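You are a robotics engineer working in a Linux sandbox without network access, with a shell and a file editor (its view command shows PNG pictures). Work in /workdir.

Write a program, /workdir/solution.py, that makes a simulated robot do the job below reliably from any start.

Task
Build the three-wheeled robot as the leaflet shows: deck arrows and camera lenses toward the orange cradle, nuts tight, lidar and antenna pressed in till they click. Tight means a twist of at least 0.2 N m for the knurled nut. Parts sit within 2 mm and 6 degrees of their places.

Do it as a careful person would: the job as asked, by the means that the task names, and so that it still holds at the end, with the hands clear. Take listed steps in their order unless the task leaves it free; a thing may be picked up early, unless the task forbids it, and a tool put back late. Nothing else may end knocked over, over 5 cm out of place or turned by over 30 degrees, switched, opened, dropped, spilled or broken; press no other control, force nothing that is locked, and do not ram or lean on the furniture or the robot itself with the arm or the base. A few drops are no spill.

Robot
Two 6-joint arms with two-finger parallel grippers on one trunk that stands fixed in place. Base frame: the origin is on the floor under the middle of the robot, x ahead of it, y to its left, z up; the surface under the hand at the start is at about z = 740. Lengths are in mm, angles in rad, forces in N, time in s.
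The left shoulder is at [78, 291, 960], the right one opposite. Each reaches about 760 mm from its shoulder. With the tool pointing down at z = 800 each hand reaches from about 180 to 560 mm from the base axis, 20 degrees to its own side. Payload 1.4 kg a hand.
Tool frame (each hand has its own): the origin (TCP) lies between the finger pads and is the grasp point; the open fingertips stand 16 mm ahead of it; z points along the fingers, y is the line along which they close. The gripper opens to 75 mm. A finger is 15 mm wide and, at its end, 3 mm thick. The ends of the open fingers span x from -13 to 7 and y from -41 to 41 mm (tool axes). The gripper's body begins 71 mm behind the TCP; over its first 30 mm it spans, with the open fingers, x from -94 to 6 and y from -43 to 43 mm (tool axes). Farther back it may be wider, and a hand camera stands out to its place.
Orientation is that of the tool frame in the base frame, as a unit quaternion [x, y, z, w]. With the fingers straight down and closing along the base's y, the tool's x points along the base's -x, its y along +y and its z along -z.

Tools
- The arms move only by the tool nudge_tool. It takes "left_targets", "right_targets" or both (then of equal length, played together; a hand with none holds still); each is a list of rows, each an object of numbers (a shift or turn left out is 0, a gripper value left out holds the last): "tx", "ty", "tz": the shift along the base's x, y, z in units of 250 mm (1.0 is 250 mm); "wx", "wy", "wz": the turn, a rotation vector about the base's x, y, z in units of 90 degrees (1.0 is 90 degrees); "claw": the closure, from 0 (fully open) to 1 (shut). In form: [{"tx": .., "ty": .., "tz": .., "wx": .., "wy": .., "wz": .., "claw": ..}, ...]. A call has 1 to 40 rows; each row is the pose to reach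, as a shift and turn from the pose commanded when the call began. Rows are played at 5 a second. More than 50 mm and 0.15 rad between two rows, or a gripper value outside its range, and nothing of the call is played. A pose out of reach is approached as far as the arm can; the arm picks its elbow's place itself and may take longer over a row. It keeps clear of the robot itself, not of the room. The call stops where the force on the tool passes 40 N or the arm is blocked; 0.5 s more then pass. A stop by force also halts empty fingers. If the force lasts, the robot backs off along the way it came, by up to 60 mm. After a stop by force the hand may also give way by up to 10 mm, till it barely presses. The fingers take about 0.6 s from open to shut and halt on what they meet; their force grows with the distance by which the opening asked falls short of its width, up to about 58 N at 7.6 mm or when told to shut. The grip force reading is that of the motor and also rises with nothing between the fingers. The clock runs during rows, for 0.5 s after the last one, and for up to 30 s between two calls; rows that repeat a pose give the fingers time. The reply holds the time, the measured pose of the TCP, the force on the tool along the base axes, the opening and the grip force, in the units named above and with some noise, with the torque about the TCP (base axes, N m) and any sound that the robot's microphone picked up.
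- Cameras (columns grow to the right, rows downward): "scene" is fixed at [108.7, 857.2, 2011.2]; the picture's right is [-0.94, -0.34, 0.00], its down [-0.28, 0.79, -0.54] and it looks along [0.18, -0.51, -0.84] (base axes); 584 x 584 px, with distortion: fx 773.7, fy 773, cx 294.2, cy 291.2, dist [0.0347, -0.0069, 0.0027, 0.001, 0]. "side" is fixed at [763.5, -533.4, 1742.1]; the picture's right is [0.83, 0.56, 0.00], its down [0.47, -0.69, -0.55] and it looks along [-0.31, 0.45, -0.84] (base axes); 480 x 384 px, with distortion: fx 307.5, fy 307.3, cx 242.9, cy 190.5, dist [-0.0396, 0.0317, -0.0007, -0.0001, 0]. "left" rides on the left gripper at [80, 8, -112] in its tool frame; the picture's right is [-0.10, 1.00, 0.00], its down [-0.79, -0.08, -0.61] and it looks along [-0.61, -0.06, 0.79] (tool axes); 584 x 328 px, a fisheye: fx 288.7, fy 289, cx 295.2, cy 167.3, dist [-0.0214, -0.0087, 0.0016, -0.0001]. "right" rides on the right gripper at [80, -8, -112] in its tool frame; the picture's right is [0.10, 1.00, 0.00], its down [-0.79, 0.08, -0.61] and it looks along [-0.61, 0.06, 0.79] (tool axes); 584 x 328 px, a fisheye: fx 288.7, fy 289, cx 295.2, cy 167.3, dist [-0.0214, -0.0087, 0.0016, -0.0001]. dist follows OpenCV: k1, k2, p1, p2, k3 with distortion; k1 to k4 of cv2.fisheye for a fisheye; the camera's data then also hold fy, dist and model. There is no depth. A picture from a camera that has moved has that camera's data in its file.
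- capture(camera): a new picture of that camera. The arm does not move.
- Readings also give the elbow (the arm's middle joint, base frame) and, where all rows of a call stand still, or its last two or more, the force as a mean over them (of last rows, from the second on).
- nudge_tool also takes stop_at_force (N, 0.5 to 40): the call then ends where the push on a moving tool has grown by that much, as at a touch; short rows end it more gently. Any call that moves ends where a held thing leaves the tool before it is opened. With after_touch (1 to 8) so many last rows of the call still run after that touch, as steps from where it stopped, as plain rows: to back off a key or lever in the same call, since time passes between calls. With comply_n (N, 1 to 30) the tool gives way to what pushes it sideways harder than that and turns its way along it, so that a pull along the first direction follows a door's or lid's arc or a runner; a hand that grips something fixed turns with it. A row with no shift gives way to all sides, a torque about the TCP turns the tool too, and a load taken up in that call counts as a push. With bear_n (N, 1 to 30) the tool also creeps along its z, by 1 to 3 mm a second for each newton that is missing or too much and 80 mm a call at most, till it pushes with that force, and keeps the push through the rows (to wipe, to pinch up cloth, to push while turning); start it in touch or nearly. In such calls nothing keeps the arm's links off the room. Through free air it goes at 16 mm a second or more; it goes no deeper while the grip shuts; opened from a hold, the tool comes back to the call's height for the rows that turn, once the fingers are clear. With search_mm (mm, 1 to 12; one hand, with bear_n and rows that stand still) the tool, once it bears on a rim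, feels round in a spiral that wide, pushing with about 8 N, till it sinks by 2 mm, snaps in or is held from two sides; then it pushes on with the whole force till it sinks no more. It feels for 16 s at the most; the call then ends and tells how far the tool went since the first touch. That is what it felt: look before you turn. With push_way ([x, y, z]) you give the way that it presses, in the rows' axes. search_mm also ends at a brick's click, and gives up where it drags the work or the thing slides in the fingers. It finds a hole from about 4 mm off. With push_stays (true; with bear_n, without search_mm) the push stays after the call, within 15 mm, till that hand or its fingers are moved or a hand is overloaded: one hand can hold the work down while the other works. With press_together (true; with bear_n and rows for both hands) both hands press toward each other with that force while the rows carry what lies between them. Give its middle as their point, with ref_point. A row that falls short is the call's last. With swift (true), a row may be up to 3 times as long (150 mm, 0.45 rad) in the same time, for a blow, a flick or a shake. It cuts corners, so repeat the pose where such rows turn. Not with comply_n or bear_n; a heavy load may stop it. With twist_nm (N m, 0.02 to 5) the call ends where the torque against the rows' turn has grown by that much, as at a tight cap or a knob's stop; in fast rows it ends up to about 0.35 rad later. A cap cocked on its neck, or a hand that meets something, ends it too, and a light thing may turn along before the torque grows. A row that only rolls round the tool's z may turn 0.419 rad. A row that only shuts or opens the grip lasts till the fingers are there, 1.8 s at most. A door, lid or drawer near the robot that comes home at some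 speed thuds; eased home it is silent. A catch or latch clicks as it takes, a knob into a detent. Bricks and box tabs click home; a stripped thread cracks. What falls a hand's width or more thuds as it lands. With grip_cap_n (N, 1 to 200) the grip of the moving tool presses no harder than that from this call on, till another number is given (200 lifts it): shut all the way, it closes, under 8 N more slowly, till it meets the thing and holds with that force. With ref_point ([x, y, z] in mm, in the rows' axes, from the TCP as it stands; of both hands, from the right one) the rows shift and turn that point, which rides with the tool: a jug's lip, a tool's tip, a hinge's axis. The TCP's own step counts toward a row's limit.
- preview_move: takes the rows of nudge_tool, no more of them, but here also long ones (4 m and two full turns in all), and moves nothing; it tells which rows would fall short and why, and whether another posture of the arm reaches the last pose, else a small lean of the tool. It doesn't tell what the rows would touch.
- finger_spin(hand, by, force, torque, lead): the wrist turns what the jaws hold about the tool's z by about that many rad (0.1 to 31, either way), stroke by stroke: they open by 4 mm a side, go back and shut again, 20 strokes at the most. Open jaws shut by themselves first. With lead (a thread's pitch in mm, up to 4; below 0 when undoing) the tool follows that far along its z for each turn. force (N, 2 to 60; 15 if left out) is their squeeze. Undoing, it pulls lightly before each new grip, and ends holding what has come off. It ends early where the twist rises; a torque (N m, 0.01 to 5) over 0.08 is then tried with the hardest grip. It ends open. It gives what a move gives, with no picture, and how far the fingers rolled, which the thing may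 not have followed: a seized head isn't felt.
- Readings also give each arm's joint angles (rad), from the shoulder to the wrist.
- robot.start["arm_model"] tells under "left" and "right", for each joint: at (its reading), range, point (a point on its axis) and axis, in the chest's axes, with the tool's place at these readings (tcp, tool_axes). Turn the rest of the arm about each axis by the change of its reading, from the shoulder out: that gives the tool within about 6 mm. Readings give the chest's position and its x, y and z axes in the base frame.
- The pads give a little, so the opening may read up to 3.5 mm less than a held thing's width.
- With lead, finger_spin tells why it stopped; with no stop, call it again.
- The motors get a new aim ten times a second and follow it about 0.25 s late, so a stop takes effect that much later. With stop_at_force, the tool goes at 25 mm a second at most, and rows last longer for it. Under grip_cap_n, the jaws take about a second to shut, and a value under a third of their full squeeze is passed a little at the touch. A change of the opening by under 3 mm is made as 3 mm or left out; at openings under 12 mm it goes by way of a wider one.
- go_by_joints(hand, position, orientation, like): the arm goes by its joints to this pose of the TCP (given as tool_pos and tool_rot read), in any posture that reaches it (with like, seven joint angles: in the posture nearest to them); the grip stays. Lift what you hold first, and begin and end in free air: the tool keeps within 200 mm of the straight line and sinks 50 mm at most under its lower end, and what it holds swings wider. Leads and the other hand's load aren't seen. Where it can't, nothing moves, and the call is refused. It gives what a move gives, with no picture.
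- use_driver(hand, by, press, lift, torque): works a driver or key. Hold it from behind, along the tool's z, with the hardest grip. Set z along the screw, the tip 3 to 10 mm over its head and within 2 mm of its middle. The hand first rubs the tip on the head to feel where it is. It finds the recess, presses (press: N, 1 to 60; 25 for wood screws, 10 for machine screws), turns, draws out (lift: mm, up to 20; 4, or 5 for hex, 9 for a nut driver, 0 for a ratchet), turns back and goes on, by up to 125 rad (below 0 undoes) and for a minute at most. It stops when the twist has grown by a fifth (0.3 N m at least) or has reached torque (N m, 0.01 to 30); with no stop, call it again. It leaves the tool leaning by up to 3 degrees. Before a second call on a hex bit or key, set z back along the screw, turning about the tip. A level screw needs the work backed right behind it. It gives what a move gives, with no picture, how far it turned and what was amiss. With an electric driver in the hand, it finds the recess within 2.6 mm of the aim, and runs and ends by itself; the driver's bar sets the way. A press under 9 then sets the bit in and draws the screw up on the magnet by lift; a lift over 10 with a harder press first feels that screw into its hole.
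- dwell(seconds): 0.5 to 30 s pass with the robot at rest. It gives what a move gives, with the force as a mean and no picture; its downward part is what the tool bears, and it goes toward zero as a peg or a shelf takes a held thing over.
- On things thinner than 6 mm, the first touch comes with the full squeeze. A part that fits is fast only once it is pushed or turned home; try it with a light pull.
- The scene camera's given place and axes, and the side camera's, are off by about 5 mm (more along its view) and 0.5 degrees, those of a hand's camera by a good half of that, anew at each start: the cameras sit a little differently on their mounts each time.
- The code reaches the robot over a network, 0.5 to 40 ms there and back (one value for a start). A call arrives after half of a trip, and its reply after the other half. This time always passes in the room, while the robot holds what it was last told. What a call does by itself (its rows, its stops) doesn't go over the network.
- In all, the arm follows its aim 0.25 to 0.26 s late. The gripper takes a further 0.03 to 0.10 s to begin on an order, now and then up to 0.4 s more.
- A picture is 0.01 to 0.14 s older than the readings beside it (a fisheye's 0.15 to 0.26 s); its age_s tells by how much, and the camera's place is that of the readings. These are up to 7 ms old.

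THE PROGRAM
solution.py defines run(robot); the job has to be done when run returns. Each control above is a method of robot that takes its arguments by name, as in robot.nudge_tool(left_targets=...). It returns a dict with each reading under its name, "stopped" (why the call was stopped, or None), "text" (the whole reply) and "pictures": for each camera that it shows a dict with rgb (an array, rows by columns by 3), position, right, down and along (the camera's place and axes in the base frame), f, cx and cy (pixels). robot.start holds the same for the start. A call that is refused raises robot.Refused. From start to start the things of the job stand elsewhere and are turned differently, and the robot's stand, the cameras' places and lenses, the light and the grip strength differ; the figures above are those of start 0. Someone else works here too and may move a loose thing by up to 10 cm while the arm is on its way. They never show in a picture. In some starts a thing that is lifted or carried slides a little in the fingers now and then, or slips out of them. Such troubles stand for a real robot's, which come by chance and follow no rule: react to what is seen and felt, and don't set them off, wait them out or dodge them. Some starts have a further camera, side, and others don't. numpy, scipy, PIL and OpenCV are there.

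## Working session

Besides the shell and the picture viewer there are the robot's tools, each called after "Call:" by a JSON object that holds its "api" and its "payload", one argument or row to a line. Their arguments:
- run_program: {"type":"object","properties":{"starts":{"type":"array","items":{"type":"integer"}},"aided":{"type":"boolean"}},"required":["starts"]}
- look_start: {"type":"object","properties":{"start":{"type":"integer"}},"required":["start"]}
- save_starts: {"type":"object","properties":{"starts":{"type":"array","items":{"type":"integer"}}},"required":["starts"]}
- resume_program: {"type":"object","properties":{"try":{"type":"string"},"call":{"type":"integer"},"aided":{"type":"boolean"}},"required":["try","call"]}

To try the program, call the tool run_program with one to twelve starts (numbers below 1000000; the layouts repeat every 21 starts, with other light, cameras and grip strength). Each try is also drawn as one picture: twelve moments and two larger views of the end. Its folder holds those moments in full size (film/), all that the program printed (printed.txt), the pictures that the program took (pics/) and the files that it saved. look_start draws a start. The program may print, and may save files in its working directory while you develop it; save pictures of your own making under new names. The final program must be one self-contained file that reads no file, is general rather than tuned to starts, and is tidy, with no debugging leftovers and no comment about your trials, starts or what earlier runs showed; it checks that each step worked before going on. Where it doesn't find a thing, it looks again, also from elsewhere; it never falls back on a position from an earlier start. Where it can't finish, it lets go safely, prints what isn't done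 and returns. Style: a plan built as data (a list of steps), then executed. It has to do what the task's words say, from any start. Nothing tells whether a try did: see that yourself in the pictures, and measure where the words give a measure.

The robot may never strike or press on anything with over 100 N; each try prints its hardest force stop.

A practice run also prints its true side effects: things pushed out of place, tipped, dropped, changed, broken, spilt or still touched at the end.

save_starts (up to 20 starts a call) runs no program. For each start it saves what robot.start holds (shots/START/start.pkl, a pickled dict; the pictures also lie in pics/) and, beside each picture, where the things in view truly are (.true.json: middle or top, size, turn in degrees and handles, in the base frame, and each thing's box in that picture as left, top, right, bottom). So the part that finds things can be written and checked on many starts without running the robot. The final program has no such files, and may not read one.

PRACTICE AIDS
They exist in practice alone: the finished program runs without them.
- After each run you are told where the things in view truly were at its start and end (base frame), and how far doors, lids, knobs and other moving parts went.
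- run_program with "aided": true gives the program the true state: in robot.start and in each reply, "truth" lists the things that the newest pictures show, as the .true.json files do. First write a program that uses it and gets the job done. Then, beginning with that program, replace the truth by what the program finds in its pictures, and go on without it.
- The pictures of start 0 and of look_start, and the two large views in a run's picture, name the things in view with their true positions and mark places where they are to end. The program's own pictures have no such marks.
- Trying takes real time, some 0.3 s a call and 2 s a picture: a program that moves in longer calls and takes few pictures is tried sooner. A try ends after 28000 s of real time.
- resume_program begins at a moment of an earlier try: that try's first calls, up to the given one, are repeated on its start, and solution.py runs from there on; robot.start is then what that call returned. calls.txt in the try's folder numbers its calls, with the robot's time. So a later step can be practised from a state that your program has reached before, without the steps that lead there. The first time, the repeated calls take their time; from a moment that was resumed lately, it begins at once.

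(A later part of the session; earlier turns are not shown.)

```bash
cd /workdir; sed -n 280,300p src/j_hands.py; cat src/f_arm.py; cat src/k_plan.py
```

```text
            if heights[-1] < level - depth or self.rig.clicks > clicks:
                return norm(now) < 5
            if now[0] > 3 or not advance and count > 4:
                break
            swing, last = np.clip(swing + 0.4 * (5.5 - abs(now[1] - last[1])) * (count > 0), 4, 12), now
        return False

    def insert(self, arm, step, move):
        """Carries the part over its seat and gets it started there; gives the cameras that see this."""
        body, drop = arm.load, (move.target - self.seat_frame(step))[2, 3]
        way = arm.joints_for(shift(z=np.linspace(step.entry + 14 - drop, 0, 4)) @ self.tool_for(body, move.target))
        if not np.isfinite(way).all():
            raise Trouble(f"the {body.name} is not held so that it reaches its seat")
        travel(arm, way[0])
        self.see(arm, [arm.hand])
        cameras = self.watch(arm, step, way[1:])
        for attempt in range(4):
            self.approach(arm, step, cameras)
            caught = self.rub(arm, step, step.entry, step.catch, 0.6)
            self.eyes.jostle(0.3, 0.5)
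            if caught:
# ---------------------------------------------------------------- moving the arms

OPEN, SHUT = 75.0, 1.0
STIFFNESS = np.array([80.0, 80, 80, 10, 10, 10])
# How far the joints trail their aims: against their motion, then for each N m of load against their motion and at rest.
DRAG, LOADED_DRAG, DROOP = radians([(0.36, 0.29, 0.2, 0.78, 0.78, 0.78), (0, 0.14, 0.18, 0.55, 1.1, 0), (0, -0.03, -0.05, -0.27, -0.86, 0)])
SCATTER = radians([0.06, 0.15, 0.12, 0.15, 0.12, 0.12])


class Trouble(Exception):
    """Something did not go as meant; the step may be tried again."""


def backed(tools, distance):
    """The tool poses drawn back as nearly straight up as the open fingers can without sweeping sideways."""
    closing = tools[..., :3, 1]
    return pose(at=distance * unit(UP - closing * closing[..., 2:])) @ tools


class Friction:
    """Learns how far an arm's joints trail their aims: a factor on each one's drag and droop, and the weight in the hand."""

    def __init__(self, hand):
        self.hand, self.factors, self.cov = hand, np.r_[np.ones(12), 0], np.diag(np.repeat([0.15, 0.5, 0], [6, 6, 1]) ** 2)

    def terms(self, joints, ways):
        load, lift = gravity_load(self.hand, joints), jacobian(self.hand, joints, tool_at(self.hand, joints)[:3, 3])[2]
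        return np.c_[np.diag(ways * (DRAG + LOADED_DRAG * abs(load))), np.diag(DROOP * load), lift / 1000 / STIFFNESS]

    def lag(self, joints, ways=0):
        return self.terms(joints, ways) @ self.factors

    def weigh(self, weight):
        self.factors[-1], self.cov[-1], self.cov[:, -1] = weight, 0, 0
        self.cov[-1, -1] = (0.5 * weight) ** 2

    def learn(self, joints, ways, lag):
        """Takes in the lags after a slow move. Folding or stretching the arm hardly moves the tool, and is followed loosely."""
        moved, folding = ways != 0, radians([0, 0.35, -0.8, 0.65, 0, 0])
        terms, noise = self.terms(joints, ways)[moved], (np.diag(1.7 * SCATTER) ** 2 + np.outer(folding, folding))[moved][:, moved]
        surprise = np.clip(lag[moved] - terms @ self.factors, -0.025, 0.025)
        gain = self.cov @ terms.T @ np.linalg.inv(terms @ self.cov @ terms.T + noise)
        self.factors += gain @ surprise
        self.cov += np.diag(np.repeat([0.015, 0.05, 0], [6, 6, 1]) ** 2) - gain @ terms @ self.cov


class Arm:
    """Drives one arm by its joints. Friction makes each joint trail its aim, so the aim leads by what was learnt of that."""

    def __init__(self, rig, hand):
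        self.rig, self.sight, self.hand = rig, rig.sight, hand
        self.aim, self.friction, self.stopped = self.reading, Friction(hand), False

    @property
    def reading(self):
        return self.sight.postures[self.hand].joints

    @property
    def joints(self):
        return self.sight.joints(self.hand)

    @property
    def tool(self):
        return self.sight.tool(self.hand)

    @property
    def opening(self):
        return self.sight.openings[self.hand]

    @property
    def load(self):
        return next((body for body in self.sight.bodies if body.hand == self.hand), None)

    def joints_for(self, tools):
        return joints_for(self.hand, inverse(self.sight.stand(self.hand)) @ tools)

    def tool_at(self, joints):
        return self.sight.stand(self.hand) @ tool_at(self.hand, joints)

    def jacobian(self, point):
        stand = self.sight.stand(self.hand)
        return twist_axes(stand) @ jacobian(self.hand, self.joints, carry(inverse(stand), point))

    def give(self, point):
        """How far the aims have to lead for each newton with which this point is to push down."""
        return -self.jacobian(point)[2] / 1000 / STIFFNESS

    def outward(self, point):
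        return unit((point - arm_base(self.hand)) * (1, 1, 0))

    def room(self, joints):
        """How far each joint is from its limits, the elbow also from full stretch."""
        read = joints - self.sight.belief.values[self.hand, "zero"]
        room = np.minimum(np.minimum(read, joints) - JOINT_LOW, JOINT_HIGH - np.maximum(read, joints))
        room[..., 2] = np.minimum(room[..., 2], read[..., 2] - 0.42)
        return room

    def strain(self, joints):
        """A cost for postures near the joints' limits or at full stretch; infinite beyond."""
        room = self.room(joints)
        cost = (np.maximum(0.3 - room, 0) ** 2).sum(-1) * 15
        return np.where((room > 0.07).all(-1), cost, np.inf)

    def balls(self, joints, opening=None, loaded=True):
        """The balls of hand, load and arm at these postures."""
        local = hand_balls(self.hand, self.opening if opening is None else opening)
        if loaded and self.load:
            skin = carry(self.sight.belief.values[self.load], self.load.shape.skin[:int(20 + 2 * self.load.shape.radius)])
            local = np.vstack([local, np.c_[skin, np.full(len(skin), 3)]])
        links = link_balls(self.hand, joints)
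        links[..., :3] = carry(self.sight.stand(self.hand), links[..., :3])
        return np.concatenate([placed(self.tool_at(joints), local), links], -2)

    def play(self, rows, openings, **options):
        """Plays rows of aims, and the openings that are given by row."""
        rows = np.clip(rows, np.maximum(JOINT_LOW + 0.01, (-9, -9, 0.33, -9, -9, -9)), JOINT_HIGH - 0.01)
        for first in range(0, len(rows), 40):
            start, targets = tool_at(self.hand, self.aim), []
            for row, self.aim in enumerate(rows[first:first + 40], first):
                twist = twist_between(start, tool_at(self.hand, self.aim)) / np.repeat([250, np.pi / 2], 3)
                targets.append(dict(zip(("tx", "ty", "tz", "wx", "wy", "wz"), twist.tolist())))
                if openings.get(row) is not None:
                    targets[-1]["claw"] = float(np.clip(1 - openings[row] / OPEN, 0, 1))
            reply = self.rig.take_in(self.rig.robot.nudge_tool(**{self.hand + "_targets": targets}, **options))
            short = [key for key in reply if "out of reach" in key]
            if reply["stopped"] or short:
                trailing = 0 if reply["stopped"] else self.sight.postures[self.hand].factors[self.hand, "play"]
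                self.aim, self.stopped = self.reading + self.friction.lag(self.joints, trailing), True
                raise Trouble(f"the {self.hand} arm was stopped: {reply['stopped'] or short[0]}")

    def send(self, aims, pace=47, opening=None):
        """Plays these aims, with as many rows between them as the pace (mm a row) asks for. The fingers move from half way on."""
        rows, last = [], self.aim
        for aim in aims:
            tools = tool_at(self.hand, np.linspace(last, aim, 9))
            speed = 8 * norm([twist_between(a, b).reshape(2, 3) for a, b in zip(tools, tools[1:])], axis=2).max(0)
            count = int(max(speed[0] / pace, speed[1] / min(0.14, pace / 150))) + 1
            rows += list(np.linspace(last, aim, count + 1)[1:])
            last = aim
        rows += [last] * (pace > 20)
        self.play(rows, {max(len(rows) - 2, 0) // 2: opening})

    def lead(self, path):
        """Aims that take the true joints along the path, and the way that each joint goes last."""
        play = self.sight.postures[self.hand].factors[self.hand, "play"]
        last, lag, ways, aims = self.joints, self.aim - self.reading, np.zeros(6), []
        for goal in path:
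            moving = abs(goal - last) > 2e-4
            ways, play = (np.where(moving, np.sign(goal - last), old) for old in (ways, play))
            wanted = np.where(moving, self.friction.lag(goal, ways), lag)
            if not aims:
                turning = np.where(moving, self.friction.lag(last, ways), lag) - lag
                aims += [self.aim + 0.85 * turning] * bool((abs(turning) > 0.007).any())
            aims.append(goal - self.sight.joint_error(self.sight.factors(self.hand, goal, play)) + wanted)
            last, lag = goal, wanted
        return aims, ways

    def follow(self, path, pace=47, touching=False, opening=None):
        """Moves the true joints along the path; slowly in free air, this also teaches how much they trail."""
        before, (aims, ways) = self.reading, self.lead(path)
        self.send(aims + aims[-1:], pace, opening)
        if pace <= 20 and not touching:
            self.friction.learn(self.joints, ways * ((self.reading - before) * ways > 0.002), self.aim - self.reading)

    def swing(self, path, opening):
        """Sets the fingers and goes on from the path's first posture at one a row. It aims wide of the bends, which the arm cuts."""
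        aims = self.lead([*(path[1:-1] - 0.55 * np.diff(path, 2, axis=0)), path[-1]])[0]
        self.play([*aims, aims[-1]], {0: opening}, swift=True)

    def line(self, goal, step=12):
        """Joint angles along the straight way to this pose of the tool."""
        start = self.tool
        twist = twist_between(start, goal)
        count = int(max(norm(twist[:3]) / step, norm(twist[3:]) / 0.1)) + 1
        path = self.joints_for(np.array([twisted(start, twist * (k + 1) / count) for k in range(count)]))
        if not np.isfinite(path).all():
            raise Trouble(f"the {self.hand} arm does not reach that far")
        return path

    def rise(self, height, pace=20):
        """Draws the hand back by this much, or as far as it reaches."""
        path = self.joints_for((shift(z=np.linspace(0, height, 8)[1:]) @ self.tool) if self.load
                               else np.array([backed(self.tool, part * height / 7) for part in range(1, 8)]))
        reached = (self.room(path) > 0.03).all(1)
        self.follow(path[reached] if reached.all() else [*path[reached], self.joints - (0, height / 500, 0, 0, 0, 0)], pace)

    def settle(self, goal, weights, tries, touching=False, usable=range(6)):
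        """Brings the tool so near the goal that the weighted twist is under 1, moving as few joints as will do."""
        for _ in range(tries):
            miss = weights @ twist_between(self.tool, goal)
            if norm(miss) < 1:
                return True
            slopes = weights @ self.jacobian(self.tool[:3, 3])
            choices = []
            for chosen in (list(chosen) for count in range(len(usable)) for chosen in itertools.combinations(usable, count + 1)):
                step, part = np.zeros(6), slopes[:, chosen]
                step[chosen] = np.linalg.solve(part.T @ part + 30 * np.eye(len(chosen)), part.T @ miss)
                choices.append((norm(miss - slopes @ step) ** 2 + norm(part * SCATTER[chosen]) ** 2, step))
            self.follow([self.joints + min(choices, key=lambda choice: choice[0])[1]], 10, touching)
        return norm(weights @ twist_between(self.tool, goal)) < 1

    def relax(self):
        """Puts each aim in the middle of its joint's dead band, so that the hand stays put when it lets go."""
        self.send([self.reading + self.friction.lag(self.joints)], pace=15)

    def reset(self):
        """Makes the aim known again after a stop, by sending the arm to where it is."""
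        if self.stopped:
            reply, aim = self.rig.reply, self.reading
            with suppress(self.rig.robot.Refused):
                self.rig.take_in(self.rig.robot.go_by_joints(hand=self.hand, position=list(reply[self.hand + "_tool_pos"]),
                                                             orientation=list(reply[self.hand + "_tool_rot"]),
                                                             like=list(reply[self.hand + "_joint angles"])))
                self.aim, self.stopped = aim, False

    def grip(self, opening):
        self.play([self.aim] * 2, {0: opening})


class Rig:
    """The robot: its readings, its cameras and its two arms."""

    def __init__(self, robot):
        self.robot, self.sight, self.clicks, self.floor = robot, Sight(), 0, BENCH + 140
        self.take_in(robot.start)
        self.arms = {hand: Arm(self, hand) for hand in HANDS}
        self.fixed_cameras = [camera for camera in ("scene", "side") if camera in robot.start["pictures"]]

    def take_in(self, reply):
        """Reads the joints, made finer by the tool's pose, which is rounded less."""
        for hand in HANDS:
            read, side = reply[hand + "_joint angles"], SIDE[hand]
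            joints = np.array([side * read[0], read[1], read[3], read[4], side * (read[5] - np.pi / 2), side * read[6]])
            tool = pose(Rotation.from_quat(reply[hand + "_tool_rot"]).as_matrix(), reply[hand + "_tool_pos"])
            weights = 1 / np.repeat([0.14, 0.001], 3)
            slopes = jacobian(hand, joints, tool[:3, 3]) * weights[:, None]
            miss = twist_between(tool_at(hand, joints), tool) * weights
            joints += np.linalg.solve(slopes.T @ slopes + np.eye(6) / 0.0004 ** 2, slopes.T @ miss)
            self.sight.read(hand, joints, reply[hand + "_gripper_width"])
        self.reply, self.still = reply, False
        self.clicks += "snap" in reply["text"] or "click" in reply["text"]
        if (extra := [line for line in reply["text"].split("\n") if not line.startswith(("left_", "right_", "chest", "t:", "stops so far", "left joints", "right joints"))]): note("TEXT", extra)  #dbg
        return reply

    def rest(self):
        """Lets the joints come to rest."""
        if not self.still:
            self.take_in(self.robot.dwell(seconds=0.5))
            self.still = True

    def capture(self, camera):
        self.rest()
        return self.sight.take(camera, self.robot.capture(camera=camera)["pictures"][camera])

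    def other(self, arm):
        return next(other for other in self.arms.values() if other is not arm)


# ---------------------------------------------------------------- the job

PLAN = [
    *(Step("drive", "chassis", third @ shift(78, 0, 45), 11.4) for third in THIRDS),
    *(Step("short", "chassis", third @ shift(-STUD_OUT, 0, 45), 101, (0, 12, 24, 36)) for third in THIRDS),
    Step("lower", "chassis", shift(z=60), 71, (0, 10, 20)),
    Step("computer", "lower", shift(52.1, 0, 4), 7, finish="centre"),
    Step("battery", "lower", shift(-8.1, 0, 4), 12, finish="centre"),
    *(Step("long", "chassis", third @ shift(-STUD_OUT, 0, 89), 67, (0, 12, 24, 36)) for third in THIRDS),
    Step("upper", "chassis", shift(z=114), 17),
    *(Step("nut", "chassis", third @ shift(-STUD_OUT, 0, 118), 13, (6.7,), "screw") for third in THIRDS),
    Step("antenna", "upper", shift(-30.2, 52, 12.6), 8, (2,), "press", 3),
    Step("lidar", "upper", shift(z=8.7), 8.3, (2,), "push", 3),
    Step("stereo", "upper", shift(57.9, 0, 4), 7, finish="centre"),
]


def run(robot):
    hands, todo = Hands(Eyes(Rig(robot))), list(PLAN)
    try:
        hands.eyes.calibrate()
        hands.eyes.survey()
        checkpoint(hands.eyes, "surveyed")  #dbg
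        while todo:
            note("=== STEP", len(PLAN) - len(todo), todo[0].kind)  #dbg
            hands.place(todo[0])
            todo.pop(0)
            checkpoint(hands.eyes)  #dbg
    except (Trouble, robot.Refused) as trouble:
        print(f"Giving up: {trouble}.")
        with suppress(Trouble, robot.Refused):
            hands.recover(todo[0])
    for arm in hands.rig.arms.values():
        with suppress(Trouble, robot.Refused):
            park(arm)
    print("Not fitted: " + ", ".join(KINDS[step.kind].name for step in todo) if todo else "The robot is built.")
```

```bash
cd /workdir; cat src/h_eyes.py src/g_space.py
```

```text
# ---------------------------------------------------------------- looking

KIT = {"lower": 1, "upper": 1, "battery": 1, "computer": 1, "drive": 3, "long": 3, "nut": 3,
       "lidar": 1, "stereo": 1, "antenna": 1, "short": 3}
SWEEP = [(-120, 170), (-130, 440), (70, 470), (230, 420), (190, 150)]


class Eyes:
    """Takes the cameras where they are needed, and keeps the list of bodies true to what they show."""

    def __init__(self, rig):
        self.rig, self.sight, self.album, self.chassis, self.faced, self.hints = rig, rig.sight, [], None, [], {}

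    def parts(self, kind):
        return [body for body in self.sight.bodies if body.kind == kind]

    def missing(self):
        return [kind for kind, count in KIT.items() for _ in range(count - len(self.parts(kind)))]

    def keep(self, count):
        """Drops all but the last pictures."""
        while len(self.album) > count:
            self.sight.forget(self.album.pop(0))

    def shoot(self, camera):
        """A new picture, by which the camera's place is corrected from what is built so far."""
        picture = self.rig.capture(camera)
        self.album.append(picture)
        self.keep(30)
        for body in self.sight.bodies:
            if body is self.chassis or body.seated and body.kind in ("lower", "upper"):
                self.sight.fit(picture, body)
        return picture

    def jostle(self, distance, degrees):
        """Allows for what is built having shifted and turned in the jig, in which it has some play."""
        built = [self.chassis, *(body for body in self.sight.bodies if body.seated)]
        self.sight.nudge(built, np.zeros(3), spread(distance, distance, 0.02, 0.02, 0.02, degrees))

    def look(self, arm, target, near, far, slope, space=None, **wishes):
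        travel(arm, (space or Space(arm)).viewpoint(np.array(target, float), near, far, slope, **wishes))
        return self.shoot(arm.hand)

    def nearest_arm(self, point):
        return min(self.rig.arms.values(), key=lambda arm: norm(arm_base(arm.hand) - point) + 1000 * bool(arm.load))

    def calibrate(self):
        """Finds the chassis, and learns from it how the arms and cameras truly stand."""
        sight = self.sight
        for heading in (1.05, 1.25, 0.85, 1.1):
            pictures = []
            for arm in self.rig.arms.values():
                travel(arm, PARKED[arm.hand] + (SIDE[arm.hand] * heading, 0, 0, 0, 0, 0))
                pictures.append(self.shoot(arm.hand))
            for picture in pictures:
                for finger in sight.fingers[picture.camera][:2]:
                    sight.fit(picture, finger)
            found = [found for picture in pictures for found in Search(sight, [picture]).candidates("station")[:1]]
            for frame, _, _ in sorted(found, key=lambda found: -found[2]):
                before = sight.belief.copy()
                chassis = sight.add("station", shift(*frame[:3, 3]) @ STATION, spread(35, 35, 0.01, 0.01, 0.01, 8))
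                if all(sight.fit(picture, chassis, 0.6) for picture in pictures):
                    self.chassis = chassis
                    break
                sight.forget(chassis)
                sight.belief = before
            if self.chassis:
                break
        else:
            raise Trouble("the chassis is not to be seen")
        sight.station = sight.where(self.chassis) @ STATION
        for arm in self.rig.arms.values():
            for roll, slope in ((-70, 60), (0, 75), (70, 45)):
                picture = self.look(arm, carry(sight.where(self.chassis), (0, 0, 40)), 270, 340, slope, roll=radians(roll))
                for finger in sight.fingers[arm.hand][:2]:
                    sight.fit(picture, finger)
        sight.station = sight.where(self.chassis) @ STATION
        self.chassis.kind, self.chassis.shape = "chassis", SHAPES["chassis"]
        for kind, frame in (("jig", sight.where(self.chassis)), ("racks", sight.station)):
            sight.tie(sight.add(kind, frame, np.eye(6)), self.chassis, frame, spread(0.3, 0.3, 0.1, 0.01, 0.01, 0.05))
        Search(sight, self.album).find("leaflet")

    def sweep(self):
        """Pictures of the whole bench."""
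        for arm in self.rig.arms.values():
            for x, y in SWEEP:
                target = carry(self.sight.station, (x, -SIDE[arm.hand] * y, 0)) + self.sight.random.normal(size=3) * (20, 20, 0)
                with suppress(Trouble):
                    self.look(arm, target, 300, 460, 60)
            travel(arm, PARKED[arm.hand])
        for camera in self.rig.fixed_cameras:
            self.shoot(camera)

    def search(self):
        """Looks in the pictures at hand for whatever is not known; tells whether all is known then."""
        search = Search(self.sight, self.album, self.hints)
        for kind in ["leaflet"] * (not self.parts("leaflet")) + self.missing():
            body = search.find(kind)
            note("found", kind, body and self.sight.where(body)[:3, 3])  #dbg
        return not self.missing()

    def survey(self):
        for _ in range(2):
            self.sweep()
            if self.search():
                break
        self.rig.floor = BENCH
        self.keep(0)

    def check(self, picture, *wanted):
        """Fits the loose parts that are near in the picture, and looks for those that are gone; tells whether none was."""
        sight, gone = self.sight, []
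        for body in sorted(sight.bodies, key=lambda body: -body.shape.radius):
            if body.kind in KIT and not body.seated and not body.hand:
                gain, area = sight.presence(picture, body)
                if body in wanted or area > 300:
                    if gain < -0.8 or sight.fit(picture, body, 0.4) == 0 and (gain < 0.3 or body in wanted):
                        gone.append(body)
            elif body in wanted:
                sight.fit(picture, body, 0.4)
        if gone:
            self.relocate(gone)
        return not gone

    def relocate(self, bodies):
        """Looks for these parts anew: first round where they were, then all over the bench."""
        places = [self.sight.where(body)[:3, 3] for body in bodies]
        note("relocate", [body.kind for body in bodies], places)  #dbg
        for body in bodies:
            self.sight.forget(body)
        self.keep(1)
        self.rig.floor = BENCH + 60
        for place in places[:3]:
            ways = []
            for slope in (70, 45):
                picture = self.look(self.nearest_arm(place), (*place[:2], BENCH + 20), 300, 420, slope, unlike=ways)
                ways.append(self.sight.where(picture)[:3, 2])
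        if self.search():
            self.rig.floor = BENCH
        else:
            self.survey()

    def face(self, body):
        """Tells the stereo camera's front from its back by the lighter strip under its lenses."""
        sight, evidence, ways = self.sight, 0, []
        patches = np.array([[(11.45, y, z) for y in np.linspace(-half, half, 9) for z in heights]
                            for half, heights in ((25, (3.5, 5.5, 7.5)), (12, (15, 18, 21)))])
        for _ in range(4):
            frame = sight.where(body)
            picture = self.look(self.nearest_arm(frame[:3, 3]), carry(frame, body.shape.middle), 200, 340, 40,
                                unlike=[frame[:3, 1]] * 3 + ways)
            if not self.check(picture, body):
                return
            camera = inverse(sight.where(body)) @ sight.where(picture)
            side = np.sign(camera[0, 3])
            points = carry(inverse(camera), patches * (side, 1, 1))
            pixels, depth = picture.pixels(points), norm(points, axis=2)
            seen = picture.shows(pixels) & (sight.cast(picture, unit(points).reshape(-1, 3))[0].reshape(depth.shape) > depth - 2)
            if seen.mean(1).min() > 0.4:
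                strip, panel = (np.median(row[mask]) for row, mask in zip(sample(picture.tones, pixels)[..., 0], seen))
                evidence += side * np.clip(np.log(strip / panel) / 0.2 - 1, -1, 1) * abs(unit(camera[:3, 3])[0])
                note("face", side, np.log(strip / panel), evidence, camera[:3, 3])  #dbg
            if abs(evidence) > 0.45:
                break
            ways = [sight.where(picture)[:3, 2]]
        if evidence < 0:
            sight.belief.values[body] = sight.belief.values[body] @ HALF_TURNS[1]
        self.faced.append(body)
# ---------------------------------------------------------------- room to move

FAR = 45.0
PARKED = {hand: np.array([-0.45 * SIDE[hand], -0.15, 1.75, 1.2, 0, 0]) for hand in HANDS}


class Space:
    """What one arm must keep clear of: the bench, the bodies that it does not hold, and further balls."""

    def __init__(self, arm, skip=(), balls=np.zeros((0, 4))):
        self.arm, self.balls, self.things = arm, balls, []
        for body in arm.sight.bodies:
            if body.hand != arm.hand and body not in skip:
                frame = arm.sight.where(body)
                corners = carry(frame, body.shape.corners)
                self.things.append((body.shape, inverse(frame), corners.min(0) - FAR, corners.max(0) + FAR))

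    @classmethod
    def beside(cls, arm, postures=None, skip=()):
        """The space that the other arm leaves, where it is and where it is going to be."""
        other = arm.rig.other(arm)
        balls = other.balls(np.array([other.joints, *([] if postures is None else postures)]), loaded=False)
        coarse = np.concatenate([balls[:, :-11:9], balls[:, -11:]], 1)
        return cls(arm, skip, coarse.reshape(-1, 4) + (0, 0, 0, 14 if postures is None else 32))

    def gaps(self, balls, floor=None):
        """How far each ball is from everything, up to FAR."""
        flat = balls.reshape(-1, 4).astype(np.float32)
        middles, radii = flat[:, :3], flat[:, 3]
        gaps = np.minimum(middles[:, 2] - radii - (floor or self.arm.rig.floor), FAR)
        lows, highs = (middles - radii[:, None]).T.copy(), (middles + radii[:, None]).T.copy()
        lowest, highest = lows.min(1), highs.max(1)

        def within(low, high):
            if (lowest > high).any() or (highest < low).any():
                return []
            return np.flatnonzero(((highs > low[:, None]) & (lows < high[:, None])).all(0))

        for shape, back, low, high in self.things:
            near = within(low, high)
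            if len(near):
                gaps[near] = np.minimum(gaps[near], shape.distance(carry(back, middles[near])) - radii[near])
        if len(self.balls):
            reach = self.balls[:, 3:] + FAR
            near = within((self.balls[:, :3] - reach).min(0), (self.balls[:, :3] + reach).max(0))
            if len(near):
                apart = (cdist(middles[near], self.balls[:, :3]) - self.balls[:, 3]).min(1)
                gaps[near] = np.minimum(gaps[near], apart - radii[near])
        return gaps.reshape(balls.shape[:-1])

    def clearance(self, postures, opening=None, loaded=True):
        """The least gap at each posture. The robot guards its trunk by the aims that it is given, so these keep off it too."""
        arm = self.arm
        gaps = self.gaps(arm.balls(postures, opening, loaded)).min(-1)
        aimed = tool_at(arm.hand, postures + arm.reading - arm.joints)
        near = aimed[:, 0, 3] < 350
        if near.any():
            balls = placed(aimed[near], hand_balls(arm.hand, arm.opening if opening is None else opening)[::-3])
            trunk = SHAPES["trunk"].distance(balls[..., :3].reshape(-1, 3)).reshape(len(balls), -1) - balls[..., 3]
            gaps[near] = np.minimum(gaps[near], trunk.min(1) - 12)
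        return gaps

    def route(self, goal, opening=None, wanted=22):
        """Joint angles from here to the goal, straight or by way of higher postures."""
        arm, random = self.arm, self.arm.sight.random
        start = arm.joints
        ends = self.clearance(np.array([start, goal]), opening)

        def raised(joints, height):
            higher = arm.joints_for(shift(z=height) @ arm.tool_at(joints))
            return higher if np.isfinite(arm.strain(higher)) else joints - (0, height / 450, 0, 0, 0, 0)

        def drawn_in(joints, share):
            return joints + share * (np.r_[joints[0], PARKED[arm.hand][1:4], joints[4:]] - joints)

        ways = [[], *([raised(start, a), raised(goal, b)] for a, b in
                      ((50, 50), (100, 50), (50, 100), (100, 100), (160, 100), (100, 160), (160, 160), (220, 220)))]
        ways += [[raised(start, height), drawn_in(start, share), drawn_in(goal, share), raised(goal, height)]
                 for share in (0.6, 1) for height in (50, 120)]
        ways += [[start + (aside, -0.1, 0, 0, 0, 0), drawn_in(start, 0.7) + (aside, 0, 0, 0, 0, 0), raised(goal, 100)] for aside in (-0.25, 0.25)]
        ways += [[raised(start, random.uniform(0, 120)), drawn_in((start + goal) / 2, random.random()) + random.normal(0, 0.3, 6),
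                  raised(goal, random.uniform(0, 120))] for _ in range(25)]
        best, best_lack = None, np.inf
        for way in ways:
            if way and not np.isfinite(arm.strain(np.array(way))[1:-1]).all():
                continue
            corners = np.array([start, *way, goal])
            counts = (abs(np.diff(corners, axis=0)) @ (550, 550, 400, 250, 170, 110) / 25).astype(int) + 1
            path = np.vstack([np.linspace(a, b, n + 1)[1:] for a, b, n in zip(corners, corners[1:], counts)])
            places = arm.tool_at(np.vstack([start, path]))[:, :3, 3]
            run = np.cumsum(norm(np.diff(places, axis=0), axis=1))
            needed = np.minimum(wanted, np.minimum(ends[0] + 0.25 * run, ends[1] + 0.25 * (run[-1] - run)) - 2)
            lack = (needed - self.clearance(path, opening)).max()
            if lack < best_lack:
                best, best_lack = corners[1:], lack
            if lack <= 0:
                break
        if best_lack > 0.45 * wanted:
            raise Trouble(f"the {arm.hand} arm finds no way")
        return best

    def viewpoint(self, target, near, far, slope, unlike=(), roll=None, wanted=24):
        """A posture whose camera sees the target from about this slope, and from another side than these directions."""
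        arm, count = self.arm, 4000
        low, high = np.array([(-25, -25, -45, -100, 19, -16), (25, 62, 45, 100, 29, 16)])
        heading, tilt, side, rolled, up, across = radians(arm.sight.random.uniform(low, high, (count, 6))).T
        heading += np.arctan2(*(target - arm_base(arm.hand))[1::-1])
        tools = turn("z", heading) @ turn("y", np.pi - tilt) @ turn("x", side) @ turn("z", rolled)
        ways = (tools @ turn("y", -up) @ turn("x", across))[:, :3, 2]
        distance = arm.sight.random.uniform(near, far, count)
        tools[:, :3, 3] = target - ways * distance[:, None] - tools[:, :3, :3] @ (80, -8 * SIDE[arm.hand], -112)
        postures = arm.joints_for(tools)
        cost = (arm.strain(postures) + distance / 120 + 0.2 * norm(postures - arm.joints, axis=1)
                + ((np.arcsin(-ways[:, 2]) - radians(slope)) / 0.35) ** 2)
        cost += sum(3 * (ways @ other) ** 2 for other in unlike) + (0 if roll is None else 4 * (postures[:, 5] - roll) ** 2)
        order, best, least = np.argsort(cost)[:np.isfinite(cost).sum()], None, np.inf
        for first in range(0, min(len(order), 1200), 60):
            chunk = order[first:first + 60]
            if cost[chunk[0]] > least:
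                break
            lines = target - ways[chunk, None] * np.linspace(45, distance[chunk], 14).T[..., None]
            hidden = self.gaps(np.concatenate([lines, np.full(lines.shape[:2] + (1,), 6)], -1), BENCH).min(1) < 0
            total = np.where(self.clearance(postures[chunk]) > wanted, cost[chunk] + 4 * hidden, np.inf)
            if total.min() < least:
                best, least = chunk[total.argmin()], total.min()
        if best is None:
            raise Trouble(f"the {arm.hand} hand finds no place to look from")
        return postures[best]


def park(arm):
    arm.reset()
    if abs(arm.joints - PARKED[arm.hand]).max() > 0.1:
        arm.follow(Space.beside(arm).route(PARKED[arm.hand]))


def travel(arm, goal, opening=None):
    """Takes the arm to this posture; the other one makes way if need be."""
    if not np.isfinite(goal).all():
        raise Trouble(f"the {arm.hand} arm does not reach that far")
    arm.reset()
    other, path, widest = arm.rig.other(arm), None, max(arm.opening, opening or 0)
    if Space.beside(other, goal[None]).clearance(other.joints[None])[0] > 20:
        with suppress(Trouble):
            path = Space.beside(arm).route(goal, widest)
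    if path is None:
        park(other)
        path = Space.beside(arm).route(goal, widest)
    arm.follow(path, opening=opening)
```

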